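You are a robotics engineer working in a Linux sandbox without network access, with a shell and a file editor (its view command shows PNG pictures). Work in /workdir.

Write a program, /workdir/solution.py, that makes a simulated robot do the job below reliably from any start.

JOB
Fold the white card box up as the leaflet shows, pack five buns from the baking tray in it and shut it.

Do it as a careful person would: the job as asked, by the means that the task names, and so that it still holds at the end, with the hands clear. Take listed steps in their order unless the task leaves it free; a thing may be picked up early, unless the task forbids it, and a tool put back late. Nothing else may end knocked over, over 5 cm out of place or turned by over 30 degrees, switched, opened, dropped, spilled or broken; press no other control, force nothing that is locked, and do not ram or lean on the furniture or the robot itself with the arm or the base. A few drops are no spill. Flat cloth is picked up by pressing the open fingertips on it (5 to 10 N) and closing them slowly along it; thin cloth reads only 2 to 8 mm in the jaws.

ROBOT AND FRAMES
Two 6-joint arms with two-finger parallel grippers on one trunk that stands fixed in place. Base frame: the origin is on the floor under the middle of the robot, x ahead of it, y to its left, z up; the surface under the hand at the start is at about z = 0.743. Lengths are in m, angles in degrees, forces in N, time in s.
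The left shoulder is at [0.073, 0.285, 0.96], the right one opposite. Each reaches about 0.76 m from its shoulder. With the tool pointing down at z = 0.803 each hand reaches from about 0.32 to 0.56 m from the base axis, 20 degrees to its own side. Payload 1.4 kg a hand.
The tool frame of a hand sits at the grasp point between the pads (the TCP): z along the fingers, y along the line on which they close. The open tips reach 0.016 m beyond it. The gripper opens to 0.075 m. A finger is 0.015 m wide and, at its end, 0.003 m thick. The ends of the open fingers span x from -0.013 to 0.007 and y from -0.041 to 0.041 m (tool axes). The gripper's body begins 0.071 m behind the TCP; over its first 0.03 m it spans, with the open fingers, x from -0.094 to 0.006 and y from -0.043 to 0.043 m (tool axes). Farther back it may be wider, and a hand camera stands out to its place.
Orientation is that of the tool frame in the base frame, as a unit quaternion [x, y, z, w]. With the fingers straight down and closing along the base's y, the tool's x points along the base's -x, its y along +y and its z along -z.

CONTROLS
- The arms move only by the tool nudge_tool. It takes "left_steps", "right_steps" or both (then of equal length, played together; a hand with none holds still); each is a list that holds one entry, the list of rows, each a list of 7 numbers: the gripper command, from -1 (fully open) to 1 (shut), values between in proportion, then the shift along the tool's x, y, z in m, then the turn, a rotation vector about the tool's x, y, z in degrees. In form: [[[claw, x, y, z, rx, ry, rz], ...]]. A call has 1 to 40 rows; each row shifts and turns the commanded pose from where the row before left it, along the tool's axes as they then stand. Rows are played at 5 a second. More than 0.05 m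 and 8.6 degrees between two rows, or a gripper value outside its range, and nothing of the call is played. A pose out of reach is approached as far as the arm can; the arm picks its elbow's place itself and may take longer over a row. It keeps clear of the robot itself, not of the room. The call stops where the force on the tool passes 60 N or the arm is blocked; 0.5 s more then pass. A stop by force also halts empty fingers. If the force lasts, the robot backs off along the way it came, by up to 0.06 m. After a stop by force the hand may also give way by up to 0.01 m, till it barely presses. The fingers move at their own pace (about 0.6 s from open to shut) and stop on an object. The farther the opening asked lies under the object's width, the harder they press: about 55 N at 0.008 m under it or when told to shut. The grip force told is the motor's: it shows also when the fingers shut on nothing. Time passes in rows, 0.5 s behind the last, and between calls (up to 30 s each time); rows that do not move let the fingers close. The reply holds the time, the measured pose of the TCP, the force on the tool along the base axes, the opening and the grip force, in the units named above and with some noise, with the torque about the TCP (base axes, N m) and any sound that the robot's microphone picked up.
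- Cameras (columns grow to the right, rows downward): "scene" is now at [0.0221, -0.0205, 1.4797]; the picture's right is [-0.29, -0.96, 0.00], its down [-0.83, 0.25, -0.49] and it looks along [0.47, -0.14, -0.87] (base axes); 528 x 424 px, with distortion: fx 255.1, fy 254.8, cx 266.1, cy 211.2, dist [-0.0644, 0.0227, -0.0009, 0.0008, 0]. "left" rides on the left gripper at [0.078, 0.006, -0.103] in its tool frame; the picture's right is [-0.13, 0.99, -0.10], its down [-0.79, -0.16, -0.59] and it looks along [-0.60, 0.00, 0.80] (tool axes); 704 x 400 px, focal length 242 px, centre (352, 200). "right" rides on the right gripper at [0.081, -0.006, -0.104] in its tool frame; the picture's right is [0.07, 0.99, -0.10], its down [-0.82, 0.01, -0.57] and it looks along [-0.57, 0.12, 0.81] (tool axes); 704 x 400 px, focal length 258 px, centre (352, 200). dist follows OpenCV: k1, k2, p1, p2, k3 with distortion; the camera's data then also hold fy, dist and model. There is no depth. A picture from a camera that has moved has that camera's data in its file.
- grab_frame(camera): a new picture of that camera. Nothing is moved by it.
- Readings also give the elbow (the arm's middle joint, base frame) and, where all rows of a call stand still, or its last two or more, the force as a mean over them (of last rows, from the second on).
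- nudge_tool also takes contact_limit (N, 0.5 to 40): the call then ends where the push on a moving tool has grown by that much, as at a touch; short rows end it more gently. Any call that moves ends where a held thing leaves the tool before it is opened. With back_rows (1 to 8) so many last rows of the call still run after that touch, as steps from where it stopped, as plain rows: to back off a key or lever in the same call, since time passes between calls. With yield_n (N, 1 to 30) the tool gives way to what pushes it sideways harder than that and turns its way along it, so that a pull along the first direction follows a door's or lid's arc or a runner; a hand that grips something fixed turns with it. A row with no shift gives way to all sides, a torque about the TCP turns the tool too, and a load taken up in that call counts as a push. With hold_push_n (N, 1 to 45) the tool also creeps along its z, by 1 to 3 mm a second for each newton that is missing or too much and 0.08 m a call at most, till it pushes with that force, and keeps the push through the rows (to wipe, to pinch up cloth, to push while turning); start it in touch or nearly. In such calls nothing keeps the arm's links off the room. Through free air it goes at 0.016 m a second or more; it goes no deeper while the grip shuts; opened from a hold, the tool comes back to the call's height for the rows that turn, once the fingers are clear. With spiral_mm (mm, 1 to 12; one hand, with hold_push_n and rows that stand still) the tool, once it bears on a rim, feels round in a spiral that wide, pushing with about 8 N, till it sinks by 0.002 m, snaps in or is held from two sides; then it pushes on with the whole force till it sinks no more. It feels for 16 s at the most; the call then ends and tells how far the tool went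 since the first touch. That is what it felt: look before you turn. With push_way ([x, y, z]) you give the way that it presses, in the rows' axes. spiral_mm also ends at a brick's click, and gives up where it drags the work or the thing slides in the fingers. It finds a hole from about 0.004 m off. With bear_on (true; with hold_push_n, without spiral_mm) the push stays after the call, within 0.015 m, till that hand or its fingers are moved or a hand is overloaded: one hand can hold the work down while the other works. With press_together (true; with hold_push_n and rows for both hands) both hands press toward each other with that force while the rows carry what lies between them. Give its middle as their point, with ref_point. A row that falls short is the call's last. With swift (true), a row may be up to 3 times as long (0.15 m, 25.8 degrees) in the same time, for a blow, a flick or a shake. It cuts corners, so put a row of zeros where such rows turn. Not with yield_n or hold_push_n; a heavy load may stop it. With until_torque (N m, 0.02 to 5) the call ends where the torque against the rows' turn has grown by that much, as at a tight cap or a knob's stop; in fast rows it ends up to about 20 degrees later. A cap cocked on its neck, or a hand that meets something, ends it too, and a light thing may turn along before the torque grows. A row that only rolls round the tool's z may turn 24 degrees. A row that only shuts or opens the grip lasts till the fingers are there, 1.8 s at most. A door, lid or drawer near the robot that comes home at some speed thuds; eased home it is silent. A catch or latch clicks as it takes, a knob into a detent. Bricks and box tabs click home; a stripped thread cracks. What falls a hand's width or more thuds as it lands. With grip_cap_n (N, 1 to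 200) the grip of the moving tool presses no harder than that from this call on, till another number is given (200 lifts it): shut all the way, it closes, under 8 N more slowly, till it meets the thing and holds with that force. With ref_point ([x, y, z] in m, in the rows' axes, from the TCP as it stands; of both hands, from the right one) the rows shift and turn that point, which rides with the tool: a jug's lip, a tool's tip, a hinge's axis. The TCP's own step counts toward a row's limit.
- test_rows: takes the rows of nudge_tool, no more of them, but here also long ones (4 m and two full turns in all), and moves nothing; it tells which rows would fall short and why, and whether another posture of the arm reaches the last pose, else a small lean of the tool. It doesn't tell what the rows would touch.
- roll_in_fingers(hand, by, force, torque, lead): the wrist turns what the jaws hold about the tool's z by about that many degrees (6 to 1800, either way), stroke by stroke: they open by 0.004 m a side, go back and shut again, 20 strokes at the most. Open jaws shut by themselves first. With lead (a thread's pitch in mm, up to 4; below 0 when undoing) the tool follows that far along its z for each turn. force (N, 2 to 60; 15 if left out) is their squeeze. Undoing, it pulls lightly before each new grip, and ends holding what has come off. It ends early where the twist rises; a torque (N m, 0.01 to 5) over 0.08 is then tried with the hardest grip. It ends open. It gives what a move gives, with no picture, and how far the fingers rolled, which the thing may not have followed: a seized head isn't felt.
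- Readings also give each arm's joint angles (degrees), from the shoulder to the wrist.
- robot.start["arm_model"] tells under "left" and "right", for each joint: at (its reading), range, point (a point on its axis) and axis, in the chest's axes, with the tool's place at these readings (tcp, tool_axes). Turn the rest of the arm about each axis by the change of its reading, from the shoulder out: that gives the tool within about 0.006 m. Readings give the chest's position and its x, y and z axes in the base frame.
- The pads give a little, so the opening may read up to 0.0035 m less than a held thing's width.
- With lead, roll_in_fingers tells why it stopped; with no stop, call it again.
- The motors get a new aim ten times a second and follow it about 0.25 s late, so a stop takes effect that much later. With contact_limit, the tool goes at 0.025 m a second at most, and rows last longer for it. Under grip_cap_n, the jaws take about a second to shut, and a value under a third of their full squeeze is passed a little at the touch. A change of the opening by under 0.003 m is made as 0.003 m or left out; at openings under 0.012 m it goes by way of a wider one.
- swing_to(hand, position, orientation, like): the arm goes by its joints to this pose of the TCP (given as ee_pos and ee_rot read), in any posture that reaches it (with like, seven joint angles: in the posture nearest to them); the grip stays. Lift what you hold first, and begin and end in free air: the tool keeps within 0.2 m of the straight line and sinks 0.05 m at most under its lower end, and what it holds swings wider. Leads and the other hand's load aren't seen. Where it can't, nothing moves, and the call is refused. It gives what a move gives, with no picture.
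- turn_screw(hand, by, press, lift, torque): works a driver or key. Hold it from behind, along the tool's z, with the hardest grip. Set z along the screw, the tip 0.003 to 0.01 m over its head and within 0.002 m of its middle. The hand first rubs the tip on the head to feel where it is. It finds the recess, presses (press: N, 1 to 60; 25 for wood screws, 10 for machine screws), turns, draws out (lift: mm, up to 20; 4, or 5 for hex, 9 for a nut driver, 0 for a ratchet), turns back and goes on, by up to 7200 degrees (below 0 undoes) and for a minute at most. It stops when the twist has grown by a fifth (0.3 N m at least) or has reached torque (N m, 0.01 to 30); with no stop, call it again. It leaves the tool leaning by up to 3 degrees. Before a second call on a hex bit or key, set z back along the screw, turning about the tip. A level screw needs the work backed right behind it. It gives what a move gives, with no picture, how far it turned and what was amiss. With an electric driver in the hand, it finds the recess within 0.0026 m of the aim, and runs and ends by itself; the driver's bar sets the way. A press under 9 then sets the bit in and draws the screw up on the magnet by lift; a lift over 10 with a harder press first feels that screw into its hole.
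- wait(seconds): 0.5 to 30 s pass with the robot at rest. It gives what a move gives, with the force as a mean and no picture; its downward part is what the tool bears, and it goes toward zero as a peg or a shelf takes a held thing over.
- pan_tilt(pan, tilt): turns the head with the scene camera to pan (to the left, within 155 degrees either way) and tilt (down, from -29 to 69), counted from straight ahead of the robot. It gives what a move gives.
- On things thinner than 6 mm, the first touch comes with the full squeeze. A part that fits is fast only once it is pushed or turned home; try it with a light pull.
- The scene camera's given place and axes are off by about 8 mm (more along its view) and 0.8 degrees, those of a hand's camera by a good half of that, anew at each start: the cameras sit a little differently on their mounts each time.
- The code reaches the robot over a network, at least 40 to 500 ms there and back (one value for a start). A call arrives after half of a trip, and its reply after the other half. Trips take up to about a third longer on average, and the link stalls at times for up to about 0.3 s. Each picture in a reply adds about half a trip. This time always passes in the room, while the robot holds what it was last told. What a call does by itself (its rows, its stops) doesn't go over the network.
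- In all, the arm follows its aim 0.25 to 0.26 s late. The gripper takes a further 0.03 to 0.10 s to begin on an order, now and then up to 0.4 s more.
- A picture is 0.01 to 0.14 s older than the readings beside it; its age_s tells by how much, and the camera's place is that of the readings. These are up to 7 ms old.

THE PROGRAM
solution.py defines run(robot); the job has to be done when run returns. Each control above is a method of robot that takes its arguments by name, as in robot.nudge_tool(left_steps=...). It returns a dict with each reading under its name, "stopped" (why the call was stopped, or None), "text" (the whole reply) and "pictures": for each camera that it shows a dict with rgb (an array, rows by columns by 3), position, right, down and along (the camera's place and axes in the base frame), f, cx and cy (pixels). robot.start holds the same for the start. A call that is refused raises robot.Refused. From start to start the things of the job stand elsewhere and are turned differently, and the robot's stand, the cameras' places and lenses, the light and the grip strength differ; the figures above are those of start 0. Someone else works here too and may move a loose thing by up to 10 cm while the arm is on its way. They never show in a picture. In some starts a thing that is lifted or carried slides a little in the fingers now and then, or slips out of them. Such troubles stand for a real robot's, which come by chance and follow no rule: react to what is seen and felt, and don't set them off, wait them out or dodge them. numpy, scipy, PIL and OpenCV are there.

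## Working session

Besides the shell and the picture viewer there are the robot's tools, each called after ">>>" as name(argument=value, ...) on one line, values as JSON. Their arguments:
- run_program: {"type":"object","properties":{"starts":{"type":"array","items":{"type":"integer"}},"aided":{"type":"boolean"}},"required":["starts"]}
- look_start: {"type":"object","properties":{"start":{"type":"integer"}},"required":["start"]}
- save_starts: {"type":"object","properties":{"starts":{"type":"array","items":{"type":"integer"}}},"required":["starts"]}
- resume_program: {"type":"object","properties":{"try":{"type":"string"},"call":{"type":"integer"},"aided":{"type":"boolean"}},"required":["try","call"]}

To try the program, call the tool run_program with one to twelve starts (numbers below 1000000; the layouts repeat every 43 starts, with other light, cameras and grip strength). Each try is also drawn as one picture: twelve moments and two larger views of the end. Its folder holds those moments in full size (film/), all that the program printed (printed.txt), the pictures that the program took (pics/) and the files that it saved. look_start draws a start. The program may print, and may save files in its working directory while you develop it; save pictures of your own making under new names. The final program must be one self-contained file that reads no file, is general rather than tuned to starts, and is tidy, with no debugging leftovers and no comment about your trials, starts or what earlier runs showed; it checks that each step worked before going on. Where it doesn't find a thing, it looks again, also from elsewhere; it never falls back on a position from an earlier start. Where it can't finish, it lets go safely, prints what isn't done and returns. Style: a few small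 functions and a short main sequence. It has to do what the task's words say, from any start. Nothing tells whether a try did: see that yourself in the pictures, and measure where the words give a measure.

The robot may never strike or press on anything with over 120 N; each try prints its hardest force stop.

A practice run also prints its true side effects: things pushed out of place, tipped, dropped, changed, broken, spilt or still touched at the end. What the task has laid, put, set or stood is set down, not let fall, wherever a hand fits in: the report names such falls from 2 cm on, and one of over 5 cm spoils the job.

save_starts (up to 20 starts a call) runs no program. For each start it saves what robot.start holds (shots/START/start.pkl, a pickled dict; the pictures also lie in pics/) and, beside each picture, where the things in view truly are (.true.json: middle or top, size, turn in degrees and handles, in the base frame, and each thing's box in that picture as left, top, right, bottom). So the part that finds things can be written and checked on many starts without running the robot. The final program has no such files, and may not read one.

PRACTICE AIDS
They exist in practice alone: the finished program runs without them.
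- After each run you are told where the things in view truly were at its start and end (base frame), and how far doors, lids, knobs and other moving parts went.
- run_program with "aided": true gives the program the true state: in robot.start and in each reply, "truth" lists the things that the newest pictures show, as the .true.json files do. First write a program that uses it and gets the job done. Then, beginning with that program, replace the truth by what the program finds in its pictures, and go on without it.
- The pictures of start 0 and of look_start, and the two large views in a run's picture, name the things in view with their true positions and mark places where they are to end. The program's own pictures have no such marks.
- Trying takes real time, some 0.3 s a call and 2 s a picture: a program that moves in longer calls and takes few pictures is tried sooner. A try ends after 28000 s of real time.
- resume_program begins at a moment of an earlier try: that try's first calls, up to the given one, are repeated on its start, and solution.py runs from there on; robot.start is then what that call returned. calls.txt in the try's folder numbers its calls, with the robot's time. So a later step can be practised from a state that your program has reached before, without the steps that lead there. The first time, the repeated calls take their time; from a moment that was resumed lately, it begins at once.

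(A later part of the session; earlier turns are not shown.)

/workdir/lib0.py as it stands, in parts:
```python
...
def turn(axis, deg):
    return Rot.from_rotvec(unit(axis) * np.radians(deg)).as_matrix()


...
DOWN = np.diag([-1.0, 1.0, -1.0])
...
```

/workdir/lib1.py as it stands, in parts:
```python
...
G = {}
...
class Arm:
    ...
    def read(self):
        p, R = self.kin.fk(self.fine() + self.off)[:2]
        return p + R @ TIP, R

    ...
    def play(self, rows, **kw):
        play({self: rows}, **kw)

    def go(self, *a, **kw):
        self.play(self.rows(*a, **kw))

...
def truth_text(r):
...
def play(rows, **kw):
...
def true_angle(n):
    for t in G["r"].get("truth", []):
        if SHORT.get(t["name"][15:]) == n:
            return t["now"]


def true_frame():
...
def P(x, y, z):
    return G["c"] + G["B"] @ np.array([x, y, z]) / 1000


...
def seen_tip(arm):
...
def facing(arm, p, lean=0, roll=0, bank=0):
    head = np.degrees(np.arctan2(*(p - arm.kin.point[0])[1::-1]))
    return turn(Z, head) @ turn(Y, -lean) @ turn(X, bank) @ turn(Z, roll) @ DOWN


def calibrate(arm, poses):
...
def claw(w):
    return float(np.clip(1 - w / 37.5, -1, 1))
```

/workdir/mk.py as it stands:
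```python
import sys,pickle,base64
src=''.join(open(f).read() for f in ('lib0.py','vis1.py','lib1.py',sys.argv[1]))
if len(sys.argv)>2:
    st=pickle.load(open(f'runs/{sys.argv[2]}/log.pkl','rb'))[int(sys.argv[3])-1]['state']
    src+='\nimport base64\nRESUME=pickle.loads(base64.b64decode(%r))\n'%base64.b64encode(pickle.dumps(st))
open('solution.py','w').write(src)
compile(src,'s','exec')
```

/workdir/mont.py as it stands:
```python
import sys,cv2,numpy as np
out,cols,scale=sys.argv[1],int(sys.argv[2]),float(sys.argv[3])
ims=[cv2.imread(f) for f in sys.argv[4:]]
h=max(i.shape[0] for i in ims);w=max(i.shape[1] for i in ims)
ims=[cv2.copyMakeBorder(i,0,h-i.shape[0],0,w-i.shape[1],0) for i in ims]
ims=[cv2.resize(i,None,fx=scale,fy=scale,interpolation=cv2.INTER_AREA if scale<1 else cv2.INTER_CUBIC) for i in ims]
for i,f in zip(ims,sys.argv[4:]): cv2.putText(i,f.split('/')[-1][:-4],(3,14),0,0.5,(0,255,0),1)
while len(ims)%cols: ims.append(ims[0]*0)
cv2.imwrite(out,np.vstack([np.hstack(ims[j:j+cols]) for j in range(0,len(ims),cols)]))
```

>>> run_program(starts=[15,13], aided=true)

```text
start 15: the program ran to its end; ended at 77 s after 42 calls; force stops 0; side effects: none; picture: runs/012_start15/film.png
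truly, at the start (base frame, m): white card box middle [0.338, 0.195, 0.743], turned 2.0 degrees; bun middle [0.478, -0.184, 0.758], turned 86.0 degrees; white card box inside top [0.338, 0.197, 0.745], turned 2.0 degrees; bun middle [0.458, -0.096, 0.758], turned -69.0 degrees; bun middle [0.32, -0.247, 0.758], turned 6.0 degrees; bun middle [0.366, -0.184, 0.758], turned -72.0 degrees; bun middle [0.303, -0.16, 0.758], turned 94.0 degrees; white card box left front ear middle [0.228, 0.068, 0.743], turned to -0.0 degrees (shut 90.0, open 0.0); white card box front wall middle [0.343, 0.074, 0.743], turned to -0.0 degrees (shut 90.0, open 0.0); white card box wall top middle [0.345, 0.046, 0.743], turned to -0.0 degrees (shut 90.0, open 0.0); baking tray middle [0.383, -0.169, 0.747], turned -68.0 degrees; white card box inner wall middle [0.346, 0.019, 0.743], turned to 0.0 degrees (shut 90.0, open 0.0); white card box left side middle [0.222, 0.19, 0.743], turned to 0.0 degrees (shut 90.0, open 0.0); white card box right front ear middle [0.459, 0.078, 0.743], turned to -0.0 degrees (shut 90.0, open 0.0); white card box right side middle [0.454, 0.2, 0.743], turned to 0.0 degrees (shut 90.0, open 0.0); white card box left back ear middle [0.217, 0.311, 0.743], turned to 0.0 degrees (shut 90.0, open 0.0)
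truly, at the end (base frame, m): white card box middle [0.34, 0.196, 0.744], turned 3.0 degrees; bun middle [0.478, -0.184, 0.758], turned 86.0 degrees; white card box inside top [0.34, 0.198, 0.745], turned 3.0 degrees; bun middle [0.458, -0.096, 0.758], turned -69.0 degrees; bun middle [0.32, -0.247, 0.758], turned 6.0 degrees; bun middle [0.366, -0.184, 0.758], turned -72.0 degrees; bun middle [0.303, -0.16, 0.758], turned 94.0 degrees; white card box left side middle [0.224, 0.191, 0.744], turned to 0.0 degrees (shut 90.0, open 0.0); white card box back wall middle [0.335, 0.317, 0.743], turned to -0.0 degrees (shut 90.0, open 0.0); white card box left back ear middle [0.219, 0.311, 0.744], turned to 0.0 degrees (shut 90.0, open 0.0); white card box right side middle [0.456, 0.202, 0.744], turned to 0.2 degrees (shut 90.0, open 0.0); white card box front wall middle [0.346, 0.075, 0.744], turned to 0.0 degrees (shut 90.0, open 0.0); white card box left front ear middle [0.23, 0.069, 0.744], turned to 0.0 degrees (shut 90.0, open 0.0); white card box right back ear middle [0.451, 0.322, 0.744], turned to 0.0 degrees (shut 90.0, open 0.0); white card box lid middle [0.329, 0.433, 0.743], turned to 0.0 degrees (shut 90.0, open 0.0); white card box left lid wing middle [0.223, 0.432, 0.744], turned to 0.0 degrees (shut 90.0, open 0.0)
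truly, parts that move: white card box left front ear turns from 90 (shut) to 0 (open) degrees: -0 at the start, -0 to -0 on the way, 0 at the end; white card box front wall turns from 90 (shut) to 0 (open) degrees: -0 at the start, -0 to -0 on the way, 0 at the end; white card box wall top turns from 90 (shut) to 0 (open) degrees: -0 at the start, -0 to -0 on the way, 0 at the end; white card box inner wall turns from 90 (shut) to 0 (open) degrees: 0 at the start, 0 to 0 on the way, 0 at the end; white card box left side turns from 90 (shut) to 0 (open) degrees: 0 at the start, 0 to 0 on the way, 0 at the end; white card box right front ear turns from 90 (shut) to 0 (open) degrees: -0 at the start, -0 to -0 on the way, 0 at the end; white card box right side turns from 90 (shut) to 0 (open) degrees: 0 at the start, 0 to 9 on the way, 0.2 at the end; white card box left back ear turns from 90 (shut) to 0 (open) degrees: 0 at the start, 0 to 0 on the way, 0 at the end
h, approached as far as the arm can: row 4 (row 4: the arm would meet the robot's body; short by 0.013 m and 1.0 degrees)"]
Ls 0.0 -> box [340, 196, 744] 3
later 0.0
IK miss left [219.6 242.1 749.9] 4 [ 80.6  34.5 175.  -38.5 141.5 -10.9]
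STOP 30 None ["left hand out of reach, approached as far as the arm can: row 7 (row 7: the arm would meet the robot's body; short by 0.004 m and 4.0 degrees)"]
IK miss left [223.3 242.2 771.4] 11 [ 65.1   0.3 175.  -13.9 125.9 -27.9]
IK miss left [223.2 242.2 766.7] 20 [ 72.1  12.6 175.  -25.1 133.7 -21.3]
IK miss left [223.  242.2 762.1] 13 [ 78.8  26.7 175.  -34.  141.2 -13.7]
STOP 31 None ["left hand out of reach, approached as far as the arm can: row 3 (row 3: the arm would meet the robot's body; short by 0.006 m and 6.0 degrees)"]
STOP 32 None ["left hand out of reach, approached as far as the arm can: row 2 (row 2: the arm would meet the robot's body; short by 0.011 m and 7.0 degrees)"]
90 0.0 -> STOP 33 stopped in row 6 (left hand): the arm was blocked (hand on the robot's body); the commanded pose is now the measured one ['stops so far: 1']
box [340, 196, 744] 3
IK miss left [219.6 242.1 749.9] 4 [ 80.6  34.5 175.  -38.5 141.5 -10.9]
STOP 34 None ["left hand out of reach, approached as far as the arm can: row 1 (row 1: the arm would meet the robot's body; short by 0.013 m and 6.0 degrees)"]
IK miss left [230.8 241.9 767.1] 4 [ 58.8   0.7 175.  -15.9 121.4 -34.1]
IK miss left [228.2 242.  765.4] 19 [ 65.4   7.9 175.  -23.6 128.  -28.4]
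IK miss left [225.6 242.1 763.7] 22 [ 72.2  17.  175.  -30.4 134.7 -21.7]
IK miss left [223.  242.2 762.1] 13 [ 78.8  26.7 175.  -34.  141.2 -13.7]
STOP 35 None ["left hand out of reach, approached as far as the arm can: row 2 (row 2: the arm would meet the robot's body; short by 0.004 m and 5.0 degrees)"]
110 0.0 -> box [340, 196, 744] 3
IK miss left [219.6 242.1 749.9] 4 [ 80.6  34.5 175.  -38.5 141.5 -10.9]
STOP 38 None ["left hand out of reach, approached as far as the arm can: row 3 (row 3: the arm would meet the robot's body; short by 0.007 m and 4.0 degrees)"]
IK miss left [225.3 242.  779.1] 6 [ 64.5  -4.3 175.   -9.3 126.  -28.7]
IK miss left [224.2 242.1 770.6] 20 [ 71.8  10.  175.  -22.8 133.7 -21.8]
IK miss left [223.  242.2 762.1] 13 [ 78.8  26.7 175.  -34.  141.2 -13.7]
STOP 39 None ["left hand out of reach, approached as far as the arm can: row 1 (row 1: the arm would meet the robot's body; short by 0.005 m and 3.0 degrees)"]
130 0.0 -> box [340, 196, 744] 3
later 0.0

start 13: the program ran to its end; ended at 84 s after 42 calls; force stops 0; side effects: none; picture: runs/012_start13/film.png
truly, at the start (base frame, m): white card box middle [0.37, 0.163, 0.739], turned -11.0 degrees; bun middle [0.341, -0.181, 0.756], turned 89.0 degrees; white card box inside top [0.37, 0.165, 0.741], turned -11.0 degrees; bun middle [0.499, -0.116, 0.756], turned -33.0 degrees; bun middle [0.341, -0.257, 0.756], turned -26.0 degrees; bun middle [0.419, -0.216, 0.756], turned -32.0 degrees; bun middle [0.504, -0.203, 0.756], turned 133.0 degrees; white card box left front ear middle [0.232, 0.065, 0.739], turned to -0.0 degrees (shut 90.0, open 0.0); white card box wall top middle [0.341, 0.017, 0.739], turned to -0.0 degrees (shut 90.0, open 0.0); white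 card box front wall middle [0.346, 0.044, 0.739], turned to -0.0 degrees (shut 90.0, open 0.0); white card box inner wall middle [0.336, -0.01, 0.739], turned to 0.0 degrees (shut 90.0, open 0.0); baking tray middle [0.42, -0.19, 0.743], turned 107.0 degrees; white card box left side middle [0.256, 0.185, 0.739], turned to 0.0 degrees (shut 90.0, open 0.0); white card box right front ear middle [0.46, 0.021, 0.739], turned to -0.0 degrees (shut 90.0, open 0.0); white card box right side middle [0.484, 0.141, 0.739], turned to 0.0 degrees (shut 90.0, open 0.0); white card box left back ear middle [0.279, 0.304, 0.739], turned to 0.0 degrees (shut 90.0, open 0.0)
truly, at the end (base frame, m): white card box middle [0.372, 0.162, 0.739], turned -11.0 degrees; bun middle [0.341, -0.181, 0.756], turned 89.0 degrees; white card box inside top [0.372, 0.164, 0.741], turned -11.0 degrees; bun middle [0.499, -0.116, 0.756], turned -33.0 degrees; bun middle [0.341, -0.257, 0.756], turned -26.0 degrees; bun middle [0.419, -0.216, 0.756], turned -32.0 degrees; bun middle [0.504, -0.203, 0.756], turned 133.0 degrees; white card box left side middle [0.259, 0.185, 0.744], turned to 12.0 degrees (shut 90.0, open 0.0); white card box left back ear middle [0.282, 0.303, 0.744], turned to 0.0 degrees (shut 90.0, open 0.0); white card box back wall middle [0.396, 0.281, 0.739], turned to -0.0 degrees (shut 90.0, open 0.0); white card box left front ear middle [0.235, 0.065, 0.744], turned to 0.0 degrees (shut 90.0, open 0.0); white card box right side middle [0.486, 0.14, 0.741], turned to 5.1 degrees (shut 90.0, open 0.0); white card box front wall middle [0.349, 0.043, 0.739], turned to 0.0 degrees (shut 90.0, open 0.0); white card box left lid wing middle [0.315, 0.419, 0.739], turned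 to 0.0 degrees (shut 90.0, open 0.0); white card box lid middle [0.418, 0.395, 0.739], turned to 0.0 degrees (shut 90.0, open 0.0); white card box wall top middle [0.343, 0.016, 0.739], turned to -0.0 degrees (shut 90.0, open 0.0)
truly, parts that move: white card box left front ear turns from 90 (shut) to 0 (open) degrees: -0 at the start, -0 to -0 on the way, 0 at the end; white card box wall top turns from 90 (shut) to 0 (open) degrees: -0 at the start, -0 to -0 on the way, -0 at the end; white card box front wall turns from 90 (shut) to 0 (open) degrees: -0 at the start, -0 to -0 on the way, 0 at the end; white card box inner wall turns from 90 (shut) to 0 (open) degrees: 0 at the start, 0 to 0 on the way, 0 at the end; white card box left side turns from 90 (shut) to 0 (open) degrees: 0 at the start, 0 to 25.8 on the way, 12 at the end; white card box right front ear turns from 90 (shut) to 0 (open) degrees: -0 at the start, -0 to -0 on the way, 0 at the end; white card box right side turns from 90 (shut) to 0 (open) degrees: 0 at the start, 0 to 9.5 on the way, 5.1 at the end; white card box left back ear turns from 90 (shut) to 0 (open) degrees: 0 at the start, 0 to 0 on the way, 0 at the end
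 left [265.2 231.8 769.9] 44 [ 46.7   3.6 175.  -37.1 111.5 -60.9]
IK miss left [266.4 231.6 763.9] 74 [ 50.9  26.  175.  -68.1 117.2 -59.7]
IK miss left [267.6 231.3 757.8] 54 [ 55.6  60.8 175.  -88.  123.6 -58.7]
STOP 31 None ["left hand out of reach, approached as far as the arm can: row 3 (row 3: the arm would meet the robot's body; short by 0.006 m and 6.0 degrees)"]
90 12.0 -> box [372, 162, 739] -11 Ls 12 Rs 5
IK miss left [245.3 235.7 797.1] 42 [ 53.2 -25.1 175.   -5.9 115.1 -55. ]
IK miss left [239.  236.9 791.3] 90 [ 62.3 -23.6 175.  -14.6 123.8 -49. ]
IK miss left [232.8 238.1 785.5] 120 [ 73.3  -5.3 175.  -35.  134.2 -40.6]
IK miss left [238.1 237.1 758.2] 47 [ 70.3  63.7 175.  -88.  132.7 -43.9]
IK miss left [264.9 231.8 752.3] 67 [ 56.8  65.  175.  -88.  124.4 -57.6]
STOP 34 None ["left hand out of reach, approached as far as the arm can: row 1 (row 1: the arm would meet the robot's body; short by 0.006 m and 4.0 degrees)"]
IK miss left [263.5 232.5 784.4] 25 [ 45.8  -9.8 175.  -20.1 110.1 -61.2]
IK miss left [264.8 232.1 775.5] 63 [ 48.9   2.9 175.  -40.7 114.2 -60.2]
IK miss left [266.2 231.7 766.7] 80 [ 52.1  28.5 175.  -72.6 118.7 -59.4]
IK miss left [267.6 231.3 757.8] 54 [ 55.6  60.8 175.  -88.  123.6 -58.7]
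STOP 35 None ["left hand out of reach, approached as far as the arm can: row 2 (row 2: the arm would meet the robot's body; short by 0.006 m and 3.0 degrees)"]
110 12.0 -> box [372, 162, 739] -11 Ls 12 Rs 5
IK miss left [247.3 235.3 794. ] 43 [ 52.3 -22.1 175.   -9.1 114.5 -55.8]
IK miss left [240.1 236.7 789.8] 91 [ 61.7 -21.5 175.  -17.  123.4 -49.6]
IK miss left [232.8 238.1 785.5] 120 [ 73.3  -5.3 175.  -35.  134.2 -40.6]
IK miss left [238.1 237.1 758.2] 47 [ 70.3  63.7 175.  -88.  132.7 -43.9]
IK miss left [264.9 231.8 752.3] 67 [ 56.8  65.  175.  -88.  124.4 -57.6]
STOP 38 None ["left hand out of reach, approached as far as the arm can: row 4 (row 4: the arm would meet the robot's body; short by 0.004 m and 2.0 degrees)"]
IK miss left [265.9 232.1 780.5] 26 [ 45.6  -5.8 175.  -24.3 110.3 -61.4]
IK miss left [266.5 231.8 772.9] 61 [ 48.7   6.5 175.  -44.4 114.3 -60.4]
IK miss left [267.  231.6 765.4] 77 [ 52.   30.7 175.  -74.7 118.7 -59.5]
IK miss left [267.6 231.3 757.8] 54 [ 55.6  60.8 175.  -88.  123.6 -58.7]
STOP 39 None ["left hand out of reach, approached as far as the arm can: row 2 (row 2: the arm would meet the robot's body; short by 0.005 m and 3.0 degrees)"]
130 12.0 -> box [372, 162, 739] -11 Ls 12 Rs 5
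later 12.0
```

```bash
cd /workdir; for s in 13 15; do head -36 runs/012_start$s/notes.txt | cut -c1-170; done; python3 mont.py v/a.png 2 0.9 runs/012_start13/pics/*left.png
```

```text
1 r at [  50.1 -617.   222.7] err [-0.7 -2.1  0.2] F [0.  0.6 0. ] w 74.9 | box [370, 163, 739] -11
2 l at [-29.1  60.2  82.2] err [0.9 0.2 2.2] F [-0.  -0.3 -1.4] w 74.9 | box [370, 163, 739] -11
3 snap left 16
fit 316 0.33 [-0.6  1.8 -0.8] [-0.7  1.5 -0.2]
4 l at [-60.2  89.2  79.7] err [-0.2 -0.8 -0.3] F [-0.1  0.2  0.2] w 74.9 | box [370, 163, 739] -11
5 snap left 16
fit 239 0.28 [-1.8 -0.5 -1.4] [-0.4  1.5  0.1]
6 l at [97.5 88.5 81.5] err [-2.5 -1.5  1.5] F [-0.3  0.3 -0.4] w 74.9 | box [370, 163, 739] -11
7 snap left 16
fit 292 0.32 [-1.  -1.7 -0. ] [-0.2  1.6 -0.2]
off [-0.3  0.8 -1.1  1.5 -0.8 -0.4] 3.736090623234827
8 l at [112.5  49.7  26.5] err [ 0.5 -0.3  2.7] F [-0.1  0.4 -0.7] w 66.0 | box [370, 163, 739] -11
9 snap left 16
fit 185 0.16 [1.8 0.6 2.1] [0.1 0.3 0.1]
10 l at [111.6  48.1   0.9] err [-0.4 -1.9 -1. ] F [  0.    0.5 -14.6] w 66.0 | box [370, 163, 739] -11
11 l at [109.   48.7   0.4] err [-2.9 -1.3 -0.5] F [  0.2   0.5 -15. ] w 60.2 | box [370, 163, 739] -11
12 l at [109.5  48.1   1.6] err [-2.5 -1.9 -0.4] F [  0.7   0.6 -15.4] w 58.8 | box [370, 163, 739] -11 Rs 2
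13 l at [109.4  48.2   4.9] err [-2.5 -1.8 -0.2] F [  0.9   0.7 -15.7] w 58.6 | box [370, 163, 739] -11 Rs 10
14 l at [107.5  48.   12.5] err [-1.4 -2.   0.7] F [  1.4   0.9 -11.4] w 52.3 | box [367, 163, 739] -11 Rs 5
15 l at [102.9  49.3  21.4] err [-1.4 -0.7  1.1] F [  3.4   1.  -10.3] w 52.1 | box [367, 163, 739] -11 Rs 5
16 l at [96.  48.7 27.1] err [-1.2 -1.3  0.2] F [ 1.9  0.5 -9.1] w 51.8 | box [370, 164, 739] -11 Rs 5
17 l at [59.5 50.  59.8] err [ 0.1  0.  -1.7] F [-1.2 -0.1  0.5] w 74.9 | box [371, 163, 739] -11 Rs 5
18 l at [59.5 50.1 59.7] err [ 0.   0.1 -1.8] F [-1.3 -0.1  0.5] w 74.9 | box [371, 163, 739] -11 Rs 5
19 l at [58.6 50.5 90.9] err [ 0.1  0.9 -0.5] F [-0.7  0.1 -0.1] w 74.9 | box [371, 163, 739] -11 Rs 5
20 l at [-112.    49.2   23.7] err [-0.1 -0.8 -0.2] F [-0.1 -0.1 -0.1] w 66.0 | box [371, 163, 739] -11 Rs 5
21 snap left 16
fit 175 0.3 [ 1.1  2.  -0.4] [1.3 0.5 0.1]
22 l at [-113.3   48.     1.4] err [-1.3 -2.  -0.4] F [  0.5   0.5 -15.6] w 65.8 | box [371, 163, 739] -11 Rs 5
23 l at [-111.7   48.     1. ] err [ 0.2 -2.   0.1] F [  0.2   0.5 -15.6] w 60.7 | box [370, 163, 739] -11 Rs 5
24 l at [-111.8   48.9    2. ] err [ 0.2 -1.1 -0. ] F [  0.2   0.3 -15.3] w 58.3 | box [371, 163, 739] -11 Ls 3 Rs 5
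25 l at [-111.    49.5    4.8] err [ 0.8 -0.5 -0.4] F [ -0.1  -0.  -14.5] w 58.1 | box [371, 163, 739] -11 Ls 10 Rs 5
26 l at [-109.5   50.    11.2] err [-0.6  0.  -0.5] F [-0.1 -0.3 -9.4] w 54.0 | box [372, 162, 739] -11 Ls 26 Rs 5
27 l at [-105.    50.9   19.3] err [-0.7  0.9 -1.1] F [ 0.2 -0.4 -6.9] w 52.6 | box [372, 162, 739] -11 Ls 12 Rs 5
28 l at [-83.6  48.8  66.2] err [-3.  -1.2 -0.2] F [0.5 0.  1.1] w 74.6 | box [372, 162, 739] -11 Ls 12 Rs 5
29 l at [-83.6  48.6  66.2] err [-3.  -1.4 -0.2] F [0.5 0.  1. ] w 74.6 | box [372, 162, 739] -11 Ls 12 Rs 5
30 l at [-122.7   50.2   56.1] err [-4.8  0.2 41.7] F [ 208.6  106.8 -475.2] w 39.6 | box [372, 162, 739] -11 Ls 12 Rs 5 left hand out of reach, approached as far as the 
1 r at [ -62.7 -644.4  216.5] err [-0.1 -1.4 -2. ] F [0.1 0.6 1.3] w 75.1 | box [338, 195, 743] 2
2 l at [-28.6  58.8  79.2] err [ 1.4 -1.2 -0.8] F [-0.2  0.   0.9] w 75.1 | box [338, 195, 743] 2
3 snap left 16
fit 276 0.28 [ 0.  -1.   0.3] [ 0.2 -0.7 -3. ]
4 l at [-59.6  89.4  80.4] err [ 0.4 -0.6  0.4] F [ 0.1  0.2 -0.6] w 75.1 | box [338, 195, 743] 2
5 snap left 16
fit 219 0.23 [-0.4 -3.7 -0.7] [-0.3 -1.  -2.8]
6 l at [99.6 86.7 80.8] err [-0.4 -3.3  0.8] F [ 0.   0.3 -0.6] w 75.1 | box [338, 195, 743] 2
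7 snap left 16
fit 203 0.39 [ 1.7 -6.2  1.1] [ 0.1 -0.4 -3.2]
off [ 0.9 -0.7  0.8 -0.7  0.  -2.1] 2.7654562676041357
8 l at [113.9  49.3  25.8] err [ 1.9 -0.7  1.9] F [ 0.   0.  -0.9] w 65.9 | box [338, 195, 743] 2
9 snap left 16
fit 165 0.18 [0.1 2.7 1.1] [ 0.  -0.3  0.1]
10 l at [112.4  48.9   2.7] err [ 0.4 -1.1  0.9] F [ -0.1  -0.3 -15.5] w 65.9 | box [338, 195, 743] 2
11 l at [110.1  49.7   2.5] err [-1.9 -0.3  1.6] F [  0.   -0.2 -15.9] w 59.7 | box [339, 195, 743] 2
12 l at [110.4  49.2   3.5] err [-1.6 -0.8  1.5] F [  0.4   0.  -16.1] w 57.2 | box [338, 195, 743] 2 Rs 2
13 l at [109.9  48.8   6.5] err [-2.  -1.2  1.3] F [  0.7   0.1 -16.5] w 57.0 | box [338, 195, 743] 2 Rs 9
14 l at [108.3  49.   13. ] err [-0.6 -1.   1.3] F [  0.9   0.4 -11.4] w 52.7 | box [336, 195, 743] 2
15 l at [103.   48.7  21.4] err [-1.3 -1.3  1. ] F [  3.    0.5 -10.7] w 52.4 | box [336, 195, 743] 2
16 l at [96.2 48.6 27.8] err [-1.  -1.4  0.8] F [ 2.   0.3 -8.7] w 52.4 | box [338, 195, 743] 3
17 l at [59.7 50.  61.2] err [ 0.3 -0.  -0.3] F [-0.7  0.1  0.9] w 75.1 | box [339, 195, 744] 3
18 l at [59.7 50.1 61.1] err [ 0.3  0.1 -0.4] F [-0.9  0.   0.9] w 75.1 | box [339, 195, 744] 3
19 l at [59.1 50.2 90.7] err [0.3 0.7 0.3] F [-0.6 -0.   1. ] w 75.1 | box [339, 195, 744] 3
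20 l at [-110.    48.7   54.9] err [ 2.  -1.3 31.1] F [  8.    6.  -48.5] w 65.9 | box [339, 195, 744] 3 left hand out of reach, approached as far as the arm can: row 11 
21 snap left 16
fit 169 0.31 [-0.3 -1.7  0.4] [ 0.5 -0.1  0.3]
22 l at [-111.9   48.1   45.5] err [ 0.  -1.9 43.7] F [ 11.4   8.7 -85.8] w 65.9 | box [339, 195, 744] 3 left hand out of reach, approached as far as the arm can: row 2 (
23 l at [-112.2   48.9   45. ] err [-0.3 -1.1 44.1] F [ 11.4   8.9 -86.4] w 59.9 | box [339, 195, 744] 3 left hand out of reach, approached as far as the arm can: row 1 (
24 l at [-118.3   46.2    8. ] err [-6.3 -3.8  6. ] F [  1.7   2.5 -27.7] w 55.9 | box [339, 195, 744] 3 left hand out of reach, approached as far as the arm can: row 4 (
25 l at [-117.8   46.     5.6] err [-6.  -4.   0.5] F [  0.2   0.8 -16.3] w 55.6 | box [340, 195, 743] 3
26 l at [-114.    46.8   12.3] err [-5.1 -3.2  0.6] F [ 0.3  0.6 -9.7] w 52.1 | box [340, 195, 743] 3
27 l at [-108.8   47.    21.5] err [-4.5 -3.   1.1] F [ 0.7  0.5 -7.6] w 52.1 | box [340, 195, 743] 3
28 l at [-82.3  49.2  65.3] err [-1.8 -0.8 -1.1] F [ 0.7 -0.1  0.9] w 75.1 | box [340, 196, 744] 3
29 l at [-82.2  49.3  65.2] err [-1.6 -0.7 -1.2] F [ 0.8 -0.   0.9] w 75.1 | box [340, 196, 744] 3
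30 l at [-113.8   49.8   57.4] err [ 4.7 -0.2 49.6] F [  65.2   56.9 -251.4] w 40.0 | box [340, 196, 744] 3 left hand out of reach, approached as far as the arm can: row 
```

View /workdir/v/a.png

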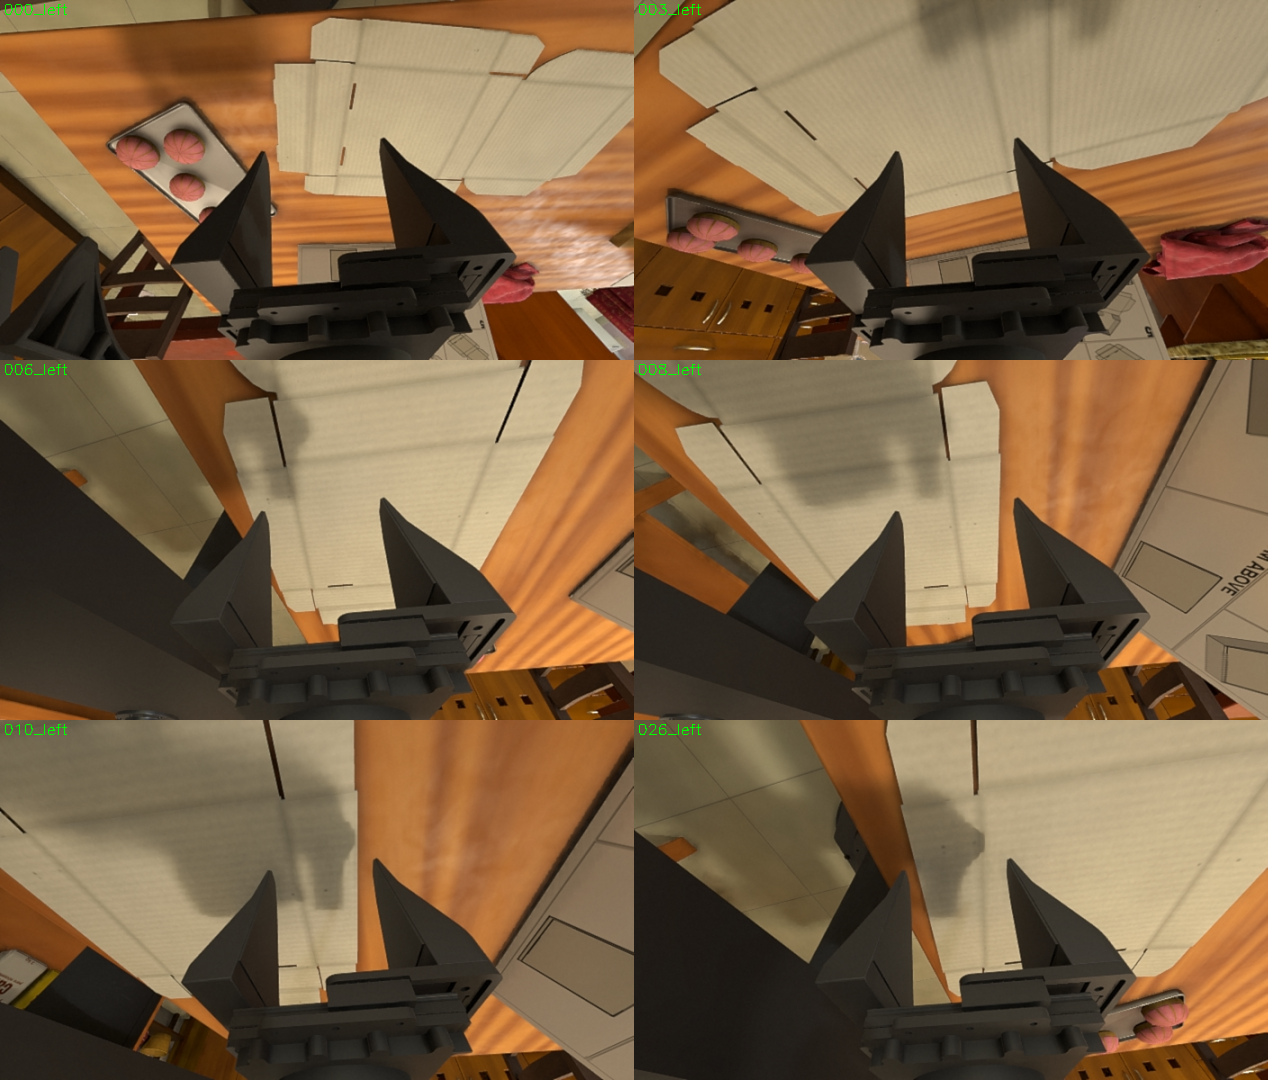

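```bash
cd /workdir && cat > e7.py <<'E'


def main(robot):
    L, R = Arm(robot, "left"), Arm(robot, "right")
    B, c = true_frame()
    Rl = lambda lean, g=0: G["B"] @ turn(Y, -lean) @ turn(X, g) @ turn(Z, -90) @ DOWN
    y = 50
    cap = 8 if c[0] < 0.35 else 14 if c[0] < 0.39 else 20
    R.go([0.3, -0.45, 0.96])
    calibrate(L, [(P(-30, 60, 80), facing(L, c, 10)), (P(100, y + 40, 80), Rl(0))])
    def about(finger, w, x, z, lean, F, cl=None, **kw):
        Rt = Rl(lean)
        return L.rows(P(x, y, z) - Rt @ [0, finger * w / 2000, 0], Rt, claw(w) if cl is None else cl, F=G["B"] @ F, **kw)
    def grip(s, b, w, d=25, a=None, n=1, side=0):
        a = b if a is None else a
        u = lambda a: np.array([s * np.cos(np.radians(a)), 0, np.sin(np.radians(a))])
        return L.rows(P(*(np.array([s * 91.5, y, 1.5]) + d * u(a) + side * u(b + 90))), Rl(s * (b - 90)), claw(w), F=0, n=n)
    s, name = 1, "Rs"
    for k in range(3):
        true_frame()
        L.play(about(-s, 75, 70 * s, 90, -4 * s, [0, 0, 0]) + about(-s, 75, 70 * s, 25, -4 * s, [0, 0, 0]) + L.rows(n=2), grip_cap_n=200)
        if k == 0:
            t, _ = seen_tip(L)
            dc = L.read()[0] - t
        G["c"] = G["c"] + dc
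        L.play(about(-s, 75, 70 * s, 3, -3 * s, [0, 0, 0], step=0.008) + L.rows(F=-22 * Z))
        L.play(L.rows(claw=1, n=4), grip_cap_n=cap)
        w = G["r"]["left_gripper_width"] * 1000
        rows = []
        for a in (3, 8, 15, 22, 29, 36, 43, 50):
            rows += about(-s, w - a * a / 350, (141 - w) * s, 2 + a / 30, s * a, [0, 0, -22], cl=1)
        L.play(rows)
        print(cap, name, w, true_angle(name), G["r"]["left_gripper_width"], end=" -> ")
        L.play(about(-s, 75, (141 - w) * s, 4, s * a, [0, 0, -3], n=3) + L.rows(F=0) + L.rows(L.p - 0.05 * L.R[:, 2]), grip_cap_n=200)
        print(truth_text(G["r"]))
        if true_angle(name) > 25:
            break
    for top in (90, 110, 130, 150):
        true_frame()
        G["c"] = G["c"] + dc
        a = true_angle(name)
        b = max(a, 75)
        if b - a > 50:
            break
        side = 0 if a > 35 else 8
        L.play(grip(s, b, 40, 75, b) + grip(s, b, 40, 60, a, side=side) + grip(s, b, 40, 32, a, side=side))
        L.play(grip(s, b, 0, 30, n=6), grip_cap_n=30)
        L.play(grip(s, (b + top) / 2, 0, 30) + grip(s, top, 0, 30))
        print(top, true_angle(name), end=" -> ")
        L.play(grip(s, top - 20, 0, 30) + grip(s, top - 20, 60, 30, n=4) + grip(s, top - 20, 60, 80), grip_cap_n=200)
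        print(truth_text(G["r"]))
    L.go(L.p + 0.03 * Z, n=25)
    print("later", true_angle(name))
E
python3 mk.py e7.py
```

```text
(no output)
```

>>> run_program(starts=[15,13,23], aided=true)

```text
start 15: the program ran to its end; ended at 62 s after 22 calls; force stops 0; side effects: none; picture: runs/013_start15/film.png
truly, at the start (base frame, m): white card box middle [0.338, 0.195, 0.743], turned 2.0 degrees; bun middle [0.478, -0.184, 0.758], turned 86.0 degrees; white card box inside top [0.338, 0.197, 0.745], turned 2.0 degrees; bun middle [0.458, -0.096, 0.758], turned -69.0 degrees; bun middle [0.32, -0.247, 0.758], turned 6.0 degrees; bun middle [0.366, -0.184, 0.758], turned -72.0 degrees; bun middle [0.303, -0.16, 0.758], turned 94.0 degrees; white card box left front ear middle [0.228, 0.068, 0.743], turned to -0.0 degrees (shut 90.0, open 0.0); white card box front wall middle [0.343, 0.074, 0.743], turned to -0.0 degrees (shut 90.0, open 0.0); white card box wall top middle [0.345, 0.046, 0.743], turned to -0.0 degrees (shut 90.0, open 0.0); baking tray middle [0.383, -0.169, 0.747], turned -68.0 degrees; white card box inner wall middle [0.346, 0.019, 0.743], turned to 0.0 degrees (shut 90.0, open 0.0); white card box left side middle [0.222, 0.19, 0.743], turned to 0.0 degrees (shut 90.0, open 0.0); white card box right front ear middle [0.459, 0.078, 0.743], turned to -0.0 degrees (shut 90.0, open 0.0); white card box right side middle [0.454, 0.2, 0.743], turned to 0.0 degrees (shut 90.0, open 0.0); white card box left back ear middle [0.217, 0.311, 0.743], turned to 0.0 degrees (shut 90.0, open 0.0)
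truly, at the end (base frame, m): white card box middle [0.344, 0.197, 0.744], turned 2.0 degrees; bun middle [0.478, -0.184, 0.758], turned 86.0 degrees; white card box inside top [0.344, 0.198, 0.745], turned 2.0 degrees; bun middle [0.458, -0.096, 0.758], turned -69.0 degrees; bun middle [0.32, -0.247, 0.758], turned 6.0 degrees; bun middle [0.366, -0.184, 0.758], turned -72.0 degrees; bun middle [0.303, -0.16, 0.758], turned 94.0 degrees; white card box back wall middle [0.34, 0.318, 0.743], turned to -0.0 degrees (shut 90.0, open 0.0); white card box right side middle [0.46, 0.2, 0.744], turned to 0.3 degrees (shut 90.0, open 0.0); white card box right back ear middle [0.456, 0.321, 0.744], turned to 0.0 degrees (shut 90.0, open 0.0); white card box left side middle [0.228, 0.193, 0.744], turned to 0.0 degrees (shut 90.0, open 0.0); white card box left back ear middle [0.224, 0.314, 0.744], turned to 0.0 degrees (shut 90.0, open 0.0); white card box front wall middle [0.348, 0.076, 0.744], turned to 0.0 degrees (shut 90.0, open 0.0); white card box lid middle [0.336, 0.434, 0.743], turned to 0.0 degrees (shut 90.0, open 0.0); white card box right front ear middle [0.464, 0.078, 0.744], turned to 0.0 degrees (shut 90.0, open 0.0); white card box right lid wing middle [0.442, 0.441, 0.744], turned to 0.0 degrees (shut 90.0, open 0.0)
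truly, parts that move: white card box left front ear turns from 90 (shut) to 0 (open) degrees: -0 at the start, -0 to -0 on the way, -0 at the end; white card box front wall turns from 90 (shut) to 0 (open) degrees: -0 at the start, -0 to -0 on the way, 0 at the end; white card box wall top turns from 90 (shut) to 0 (open) degrees: -0 at the start, -0 to -0 on the way, -0 at the end; white card box inner wall turns from 90 (shut) to 0 (open) degrees: 0 at the start, 0 to 0 on the way, 0 at the end; white card box left side turns from 90 (shut) to 0 (open) degrees: 0 at the start, 0 to 0 on the way, 0 at the end; white card box right front ear turns from 90 (shut) to 0 (open) degrees: -0 at the start, -0 to -0 on the way, 0 at the end; white card box right side turns from 90 (shut) to 0 (open) degrees: 0 at the start, 0 to 0.3 on the way, 0.3 at the end; white card box left back ear turns from 90 (shut) to 0 (open) degrees: 0 at the start, 0 to 0 on the way, 0 at the end
8 Rs 67.2 0.1 0.0105 -> box [341, 196, 744] 2
8 Rs 67.8 0.2 0.0254 -> box [342, 197, 744] 2
8 Rs 67.8 0.3 0.0265 -> box [344, 197, 744] 2
later 0.3

start 13: the program ran to its end; ended at 65 s after 28 calls; force stops 0; side effects: bun box hangs over the edge; picture: runs/013_start13/film.png
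truly, at the start (base frame, m): white card box middle [0.37, 0.163, 0.739], turned -11.0 degrees; bun middle [0.341, -0.181, 0.756], turned 89.0 degrees; white card box inside top [0.37, 0.165, 0.741], turned -11.0 degrees; bun middle [0.499, -0.116, 0.756], turned -33.0 degrees; bun middle [0.341, -0.257, 0.756], turned -26.0 degrees; bun middle [0.419, -0.216, 0.756], turned -32.0 degrees; bun middle [0.504, -0.203, 0.756], turned 133.0 degrees; white card box left front ear middle [0.232, 0.065, 0.739], turned to -0.0 degrees (shut 90.0, open 0.0); white card box wall top middle [0.341, 0.017, 0.739], turned to -0.0 degrees (shut 90.0, open 0.0); white card box front wall middle [0.346, 0.044, 0.739], turned to -0.0 degrees (shut 90.0, open 0.0); white card box inner wall middle [0.336, -0.01, 0.739], turned to 0.0 degrees (shut 90.0, open 0.0); baking tray middle [0.42, -0.19, 0.743], turned 107.0 degrees; white card box left side middle [0.256, 0.185, 0.739], turned to 0.0 degrees (shut 90.0, open 0.0); white card box right front ear middle [0.46, 0.021, 0.739], turned to -0.0 degrees (shut 90.0, open 0.0); white card box right side middle [0.484, 0.141, 0.739], turned to 0.0 degrees (shut 90.0, open 0.0); white card box left back ear middle [0.279, 0.304, 0.739], turned to 0.0 degrees (shut 90.0, open 0.0)
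truly, at the end (base frame, m): white card box middle [0.233, 0.206, 0.739], turned -16.0 degrees; bun middle [0.341, -0.181, 0.756], turned 89.0 degrees; white card box inside top [0.233, 0.207, 0.741], turned -16.0 degrees; bun middle [0.499, -0.116, 0.756], turned -33.0 degrees; bun middle [0.341, -0.257, 0.756], turned -26.0 degrees; bun middle [0.419, -0.216, 0.756], turned -32.0 degrees; bun middle [0.504, -0.203, 0.756], turned 133.0 degrees; white card box right side middle [0.342, 0.175, 0.75], turned to 26.5 degrees (shut 90.0, open 0.0); white card box right back ear middle [0.375, 0.291, 0.75], turned to -0.0 degrees (shut 90.0, open 0.0); white card box back wall middle [0.266, 0.322, 0.739], turned to -0.0 degrees (shut 90.0, open 0.0); white card box right front ear middle [0.309, 0.057, 0.75], turned to 0.0 degrees (shut 90.0, open 0.0); white card box front wall middle [0.2, 0.089, 0.739], turned to 0.0 degrees (shut 90.0, open 0.0); white card box left side middle [0.121, 0.237, 0.739], turned to 0.0 degrees (shut 90.0, open 0.0); white card box left back ear middle [0.154, 0.353, 0.739], turned to 0.1 degrees (shut 90.0, open 0.0); white card box wall top middle [0.192, 0.062, 0.739], turned to 0.0 degrees (shut 90.0, open 0.0); white card box lid middle [0.297, 0.434, 0.739], turned to 0.0 degrees (shut 90.0, open 0.0)
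truly, parts that move: white card box left front ear turns from 90 (shut) to 0 (open) degrees: -0 at the start, -0 to -0 on the way, -0 at the end; white card box wall top turns from 90 (shut) to 0 (open) degrees: -0 at the start, -0 to -0 on the way, 0 at the end; white card box front wall turns from 90 (shut) to 0 (open) degrees: -0 at the start, -0 to 0.5 on the way, 0 at the end; white card box inner wall turns from 90 (shut) to 0 (open) degrees: 0 at the start, 0 to 0 on the way, -0 at the end; white card box left side turns from 90 (shut) to 0 (open) degrees: 0 at the start, 0 to 0 on the way, 0 at the end; white card box right front ear turns from 90 (shut) to 0 (open) degrees: -0 at the start, -0 to -0 on the way, 0 at the end; white card box right side turns from 90 (shut) to 0 (open) degrees: 0 at the start, 0 to 51.1 on the way, 26.5 at the end; white card box left back ear turns from 90 (shut) to 0 (open) degrees: 0 at the start, 0 to 0.1 on the way, 0.1 at the end
14 Rs 64.10000000000001 51.1 0.0446 -> box [357, 166, 739] -12 Rs 29
90 25.4 -> IK miss left [471.5 182.3 788.8] 20 [ 20.5  70.2  38.   88.   87.  -81.7]
IK miss left [479.9 180.5 812.3] 95 [ 20.4  76.6  17.2  88.   87.1 -81.9]
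box [321, 175, 739] -12 Rs 25
110 26.0 -> box [290, 184, 739] -14 Rs 26
130 26.3 -> box [262, 194, 739] -15 Rs 26
IK miss left [336.7 214.9 754.2] 48 [ 36.3  51.4 174.2 -88.  107.3 -76.8]
IK miss left [334.4 215.5 752.1] 155 [ 38.5  66.6 175.  -88.  110.6 -77.4]
STOP 26 None ["left hand out of reach, approached as far as the arm can: row 11 (row 11: the arm would meet the robot's body; short by 0.025 m and 3.0 degrees)"]
150 26.5 -> box [233, 206, 739] -16 Rs 26
later 26.5

start 23: the program ran to its end; ended at 89 s after 33 calls; force stops 0; side effects: none; picture: runs/013_start23/film.png
truly, at the start (base frame, m): white card box middle [0.41, 0.1, 0.749], turned 1.0 degrees; bun middle [0.345, -0.256, 0.765], turned -56.0 degrees; white card box inside top [0.41, 0.102, 0.751], turned 1.0 degrees; bun middle [0.512, -0.175, 0.765], turned 113.0 degrees; bun middle [0.336, -0.174, 0.765], turned -2.0 degrees; bun middle [0.427, -0.219, 0.765], turned 45.0 degrees; bun middle [0.527, -0.252, 0.765], turned 89.0 degrees; white card box left side middle [0.294, 0.099, 0.749], turned to 0.0 degrees (shut 90.0, open 0.0); white card box left front ear middle [0.295, -0.023, 0.749], turned to -0.0 degrees (shut 90.0, open 0.0); baking tray middle [0.438, -0.225, 0.753], turned -89.0 degrees; white card box front wall middle [0.411, -0.021, 0.749], turned to -0.0 degrees (shut 90.0, open 0.0); white card box wall top middle [0.411, -0.049, 0.749], turned to -0.0 degrees (shut 90.0, open 0.0); white card box left back ear middle [0.293, 0.22, 0.749], turned to 0.0 degrees (shut 90.0, open 0.0); white card box inner wall middle [0.412, -0.076, 0.749], turned to 0.0 degrees (shut 90.0, open 0.0); white card box back wall middle [0.409, 0.222, 0.749],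 turned to -0.0 degrees (shut 90.0, open 0.0); white card box right side middle [0.526, 0.101, 0.749], turned to 0.0 degrees (shut 90.0, open 0.0)
truly, at the end (base frame, m): white card box middle [0.381, 0.077, 0.749], turned 6.0 degrees; bun middle [0.345, -0.256, 0.765], turned -56.0 degrees; white card box inside top [0.381, 0.078, 0.751], turned 6.0 degrees; bun middle [0.512, -0.175, 0.765], turned 113.0 degrees; bun middle [0.336, -0.174, 0.765], turned -2.0 degrees; bun middle [0.427, -0.219, 0.765], turned 45.0 degrees; bun middle [0.527, -0.252, 0.765], turned 89.0 degrees; white card box right side middle [0.478, 0.087, 0.773], turned to 76.2 degrees (shut 90.0, open 0.0); white card box right back ear middle [0.465, 0.207, 0.773], turned to -0.9 degrees (shut 90.0, open 0.0); white card box back wall middle [0.368, 0.197, 0.749], turned to -0.0 degrees (shut 90.0, open 0.0); white card box left side middle [0.266, 0.064, 0.75], turned to 1.3 degrees (shut 90.0, open 0.0); white card box right front ear middle [0.492, -0.034, 0.773], turned to -0.8 degrees (shut 90.0, open 0.0); white card box left back ear middle [0.253, 0.184, 0.75], turned to 0.2 degrees (shut 90.0, open 0.0); white card box front wall middle [0.394, -0.044, 0.749], turned to 0.4 degrees (shut 90.0, open 0.0); white card box lid middle [0.356, 0.313, 0.749], turned to 0.0 degrees (shut 90.0, open 0.0); white card box wall top middle [0.397, -0.072, 0.75], turned to -0.0 degrees (shut 90.0, open 0.0)
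truly, parts that move: white card box left side turns from 90 (shut) to 0 (open) degrees: 0 at the start, 0 to 1.4 on the way, 1.3 at the end; white card box left front ear turns from 90 (shut) to 0 (open) degrees: -0 at the start, -0 to -0 on the way, -0 at the end; white card box front wall turns from 90 (shut) to 0 (open) degrees: -0 at the start, -0 to 0.9 on the way, 0.4 at the end; white card box wall top turns from 90 (shut) to 0 (open) degrees: -0 at the start, -0 to -0 on the way, -0 at the end; white card box left back ear turns from 90 (shut) to 0 (open) degrees: 0 at the start, 0 to 0.3 on the way, 0.2 at the end; white card box inner wall turns from 90 (shut) to 0 (open) degrees: 0 at the start, 0 to 0 on the way, 0 at the end; white card box back wall turns from 90 (shut) to 0 (open) degrees: -0 at the start, -0.9 to 0.1 on the way, -0 at the end; white card box right side turns from 90 (shut) to 0 (open) degrees: 0 at the start, 0 to 141.9 on the way, 76.2 at the end
 96 [ 22.1  75.9  22.   83.7  83.  -70. ]
IK miss left [513.8 139.6 822.5] 103 [ 21.8  73.2  22.   82.9  83.1 -70.4]
box [398, 93, 749] -2 Rs 38
IK miss left [508.5 131.2 819.7] 90 [ 23.4  73.2  22.   84.7  84.5 -68.9]
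IK miss left [522.3 130.9 802.1] 74 [ 22.9  75.4  22.   82.7  84.7 -69.5]
IK miss left [536.2 130.5 784.4] 61 [ 22.4  77.6  22.   81.3  84.8 -70.1]
IK miss left [514.2 131.1 767.1] 60 [ 23.2  79.4  22.   83.3  84.6 -69.2]
IK miss left [511.3 131.2 768.6] 62 [ 23.3  79.2  22.   83.9  84.5 -69. ]
IK miss left [508.4 131.2 770.1] 64 [ 23.4  79.   22.   84.6  84.5 -68.9]
IK miss left [505.5 131.3 771.7] 67 [ 23.5  78.8  22.   85.3  84.5 -68.8]
IK miss left [502.6 131.4 773.2] 69 [ 23.6  78.6  22.   86.3  84.5 -68.7]
IK miss left [499.7 131.5 774.7] 71 [ 23.8  78.4  22.   87.4  84.4 -68.5]
IK miss left [496.8 131.6 776.3] 73 [ 23.9  78.2  22.   88.   84.4 -68.4]
110 109.6 -> box [395, 86, 749] 1 Rs 55
IK miss left [498.4 130.3 822.2] 55 [ 24.4  74.7  17.9  88.   85.8 -65.7]
IK miss left [503.1 129.5 819.7] 90 [ 23.5  73.2  22.   85.4  83.9 -66.2]
IK miss left [518.4 129.8 796.2] 71 [ 22.8  76.1  22.   82.9  84.  -66.8]
IK miss left [502.2 129.5 773.4] 67 [ 23.5  78.6  22.   85.7  83.8 -66.1]
IK miss left [500.4 129.5 773.8] 68 [ 23.6  78.6  22.   86.3  83.8 -66. ]
IK miss left [498.6 129.4 774.3] 69 [ 23.7  78.5  22.   87.   83.8 -65.9]
IK miss left [496.8 129.4 774.8] 70 [ 23.8  78.4  22.   87.8  83.8 -65.8]
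IK miss left [495.  129.4 775.3] 71 [ 23.9  78.3  22.   88.   83.7 -65.8]
IK miss left [493.2 129.3 775.8] 69 [ 23.9  77.7  23.3  88.   83.7 -65.7]
IK miss left [491.5 129.3 776.3] 56 [ 24.   75.8  27.2  88.   83.7 -65.6]
130 129.2 -> box [389, 82, 749] 2 Rs 65
IK miss left [489.8 127.1 820.2] 6 [ 25.1  69.5  29.6  88.   85.8 -63.4]
IK miss left [496.5 126.8 819.7] 72 [ 24.   69.7  29.6  85.7  83.6 -65. ]
IK miss left [502.  127.  801.8] 61 [ 23.7  71.8  29.6  84.3  83.7 -65.3]
IK miss left [490.4 126.6 776.4] 56 [ 24.3  75.6  27.5  88.   83.5 -64.7]
IK miss left [489.4 126.6 776.4] 56 [ 24.3  76.2  26.3  88.   83.5 -64.7]
IK miss left [488.5 126.6 776.3] 56 [ 24.3  76.8  25.1  88.   83.5 -64.6]
IK miss left [487.6 126.5 776.3] 56 [ 24.4  77.4  23.8  88.   83.5 -64.6]
IK miss left [486.7 126.5 776.3] 55 [ 24.4  78.1  22.4  88.   83.4 -64.5]
IK miss left [485.7 126.5 776.3] 54 [ 24.5  78.9  20.9  88.   83.4 -64.5]
IK miss left [484.8 126.5 776.3] 51 [ 24.5  79.8  19.1  88.   83.4 -64.4]
150 141.9 -> box [381, 77, 749] 6 Rs 76 Ls 1
later 76.2
```

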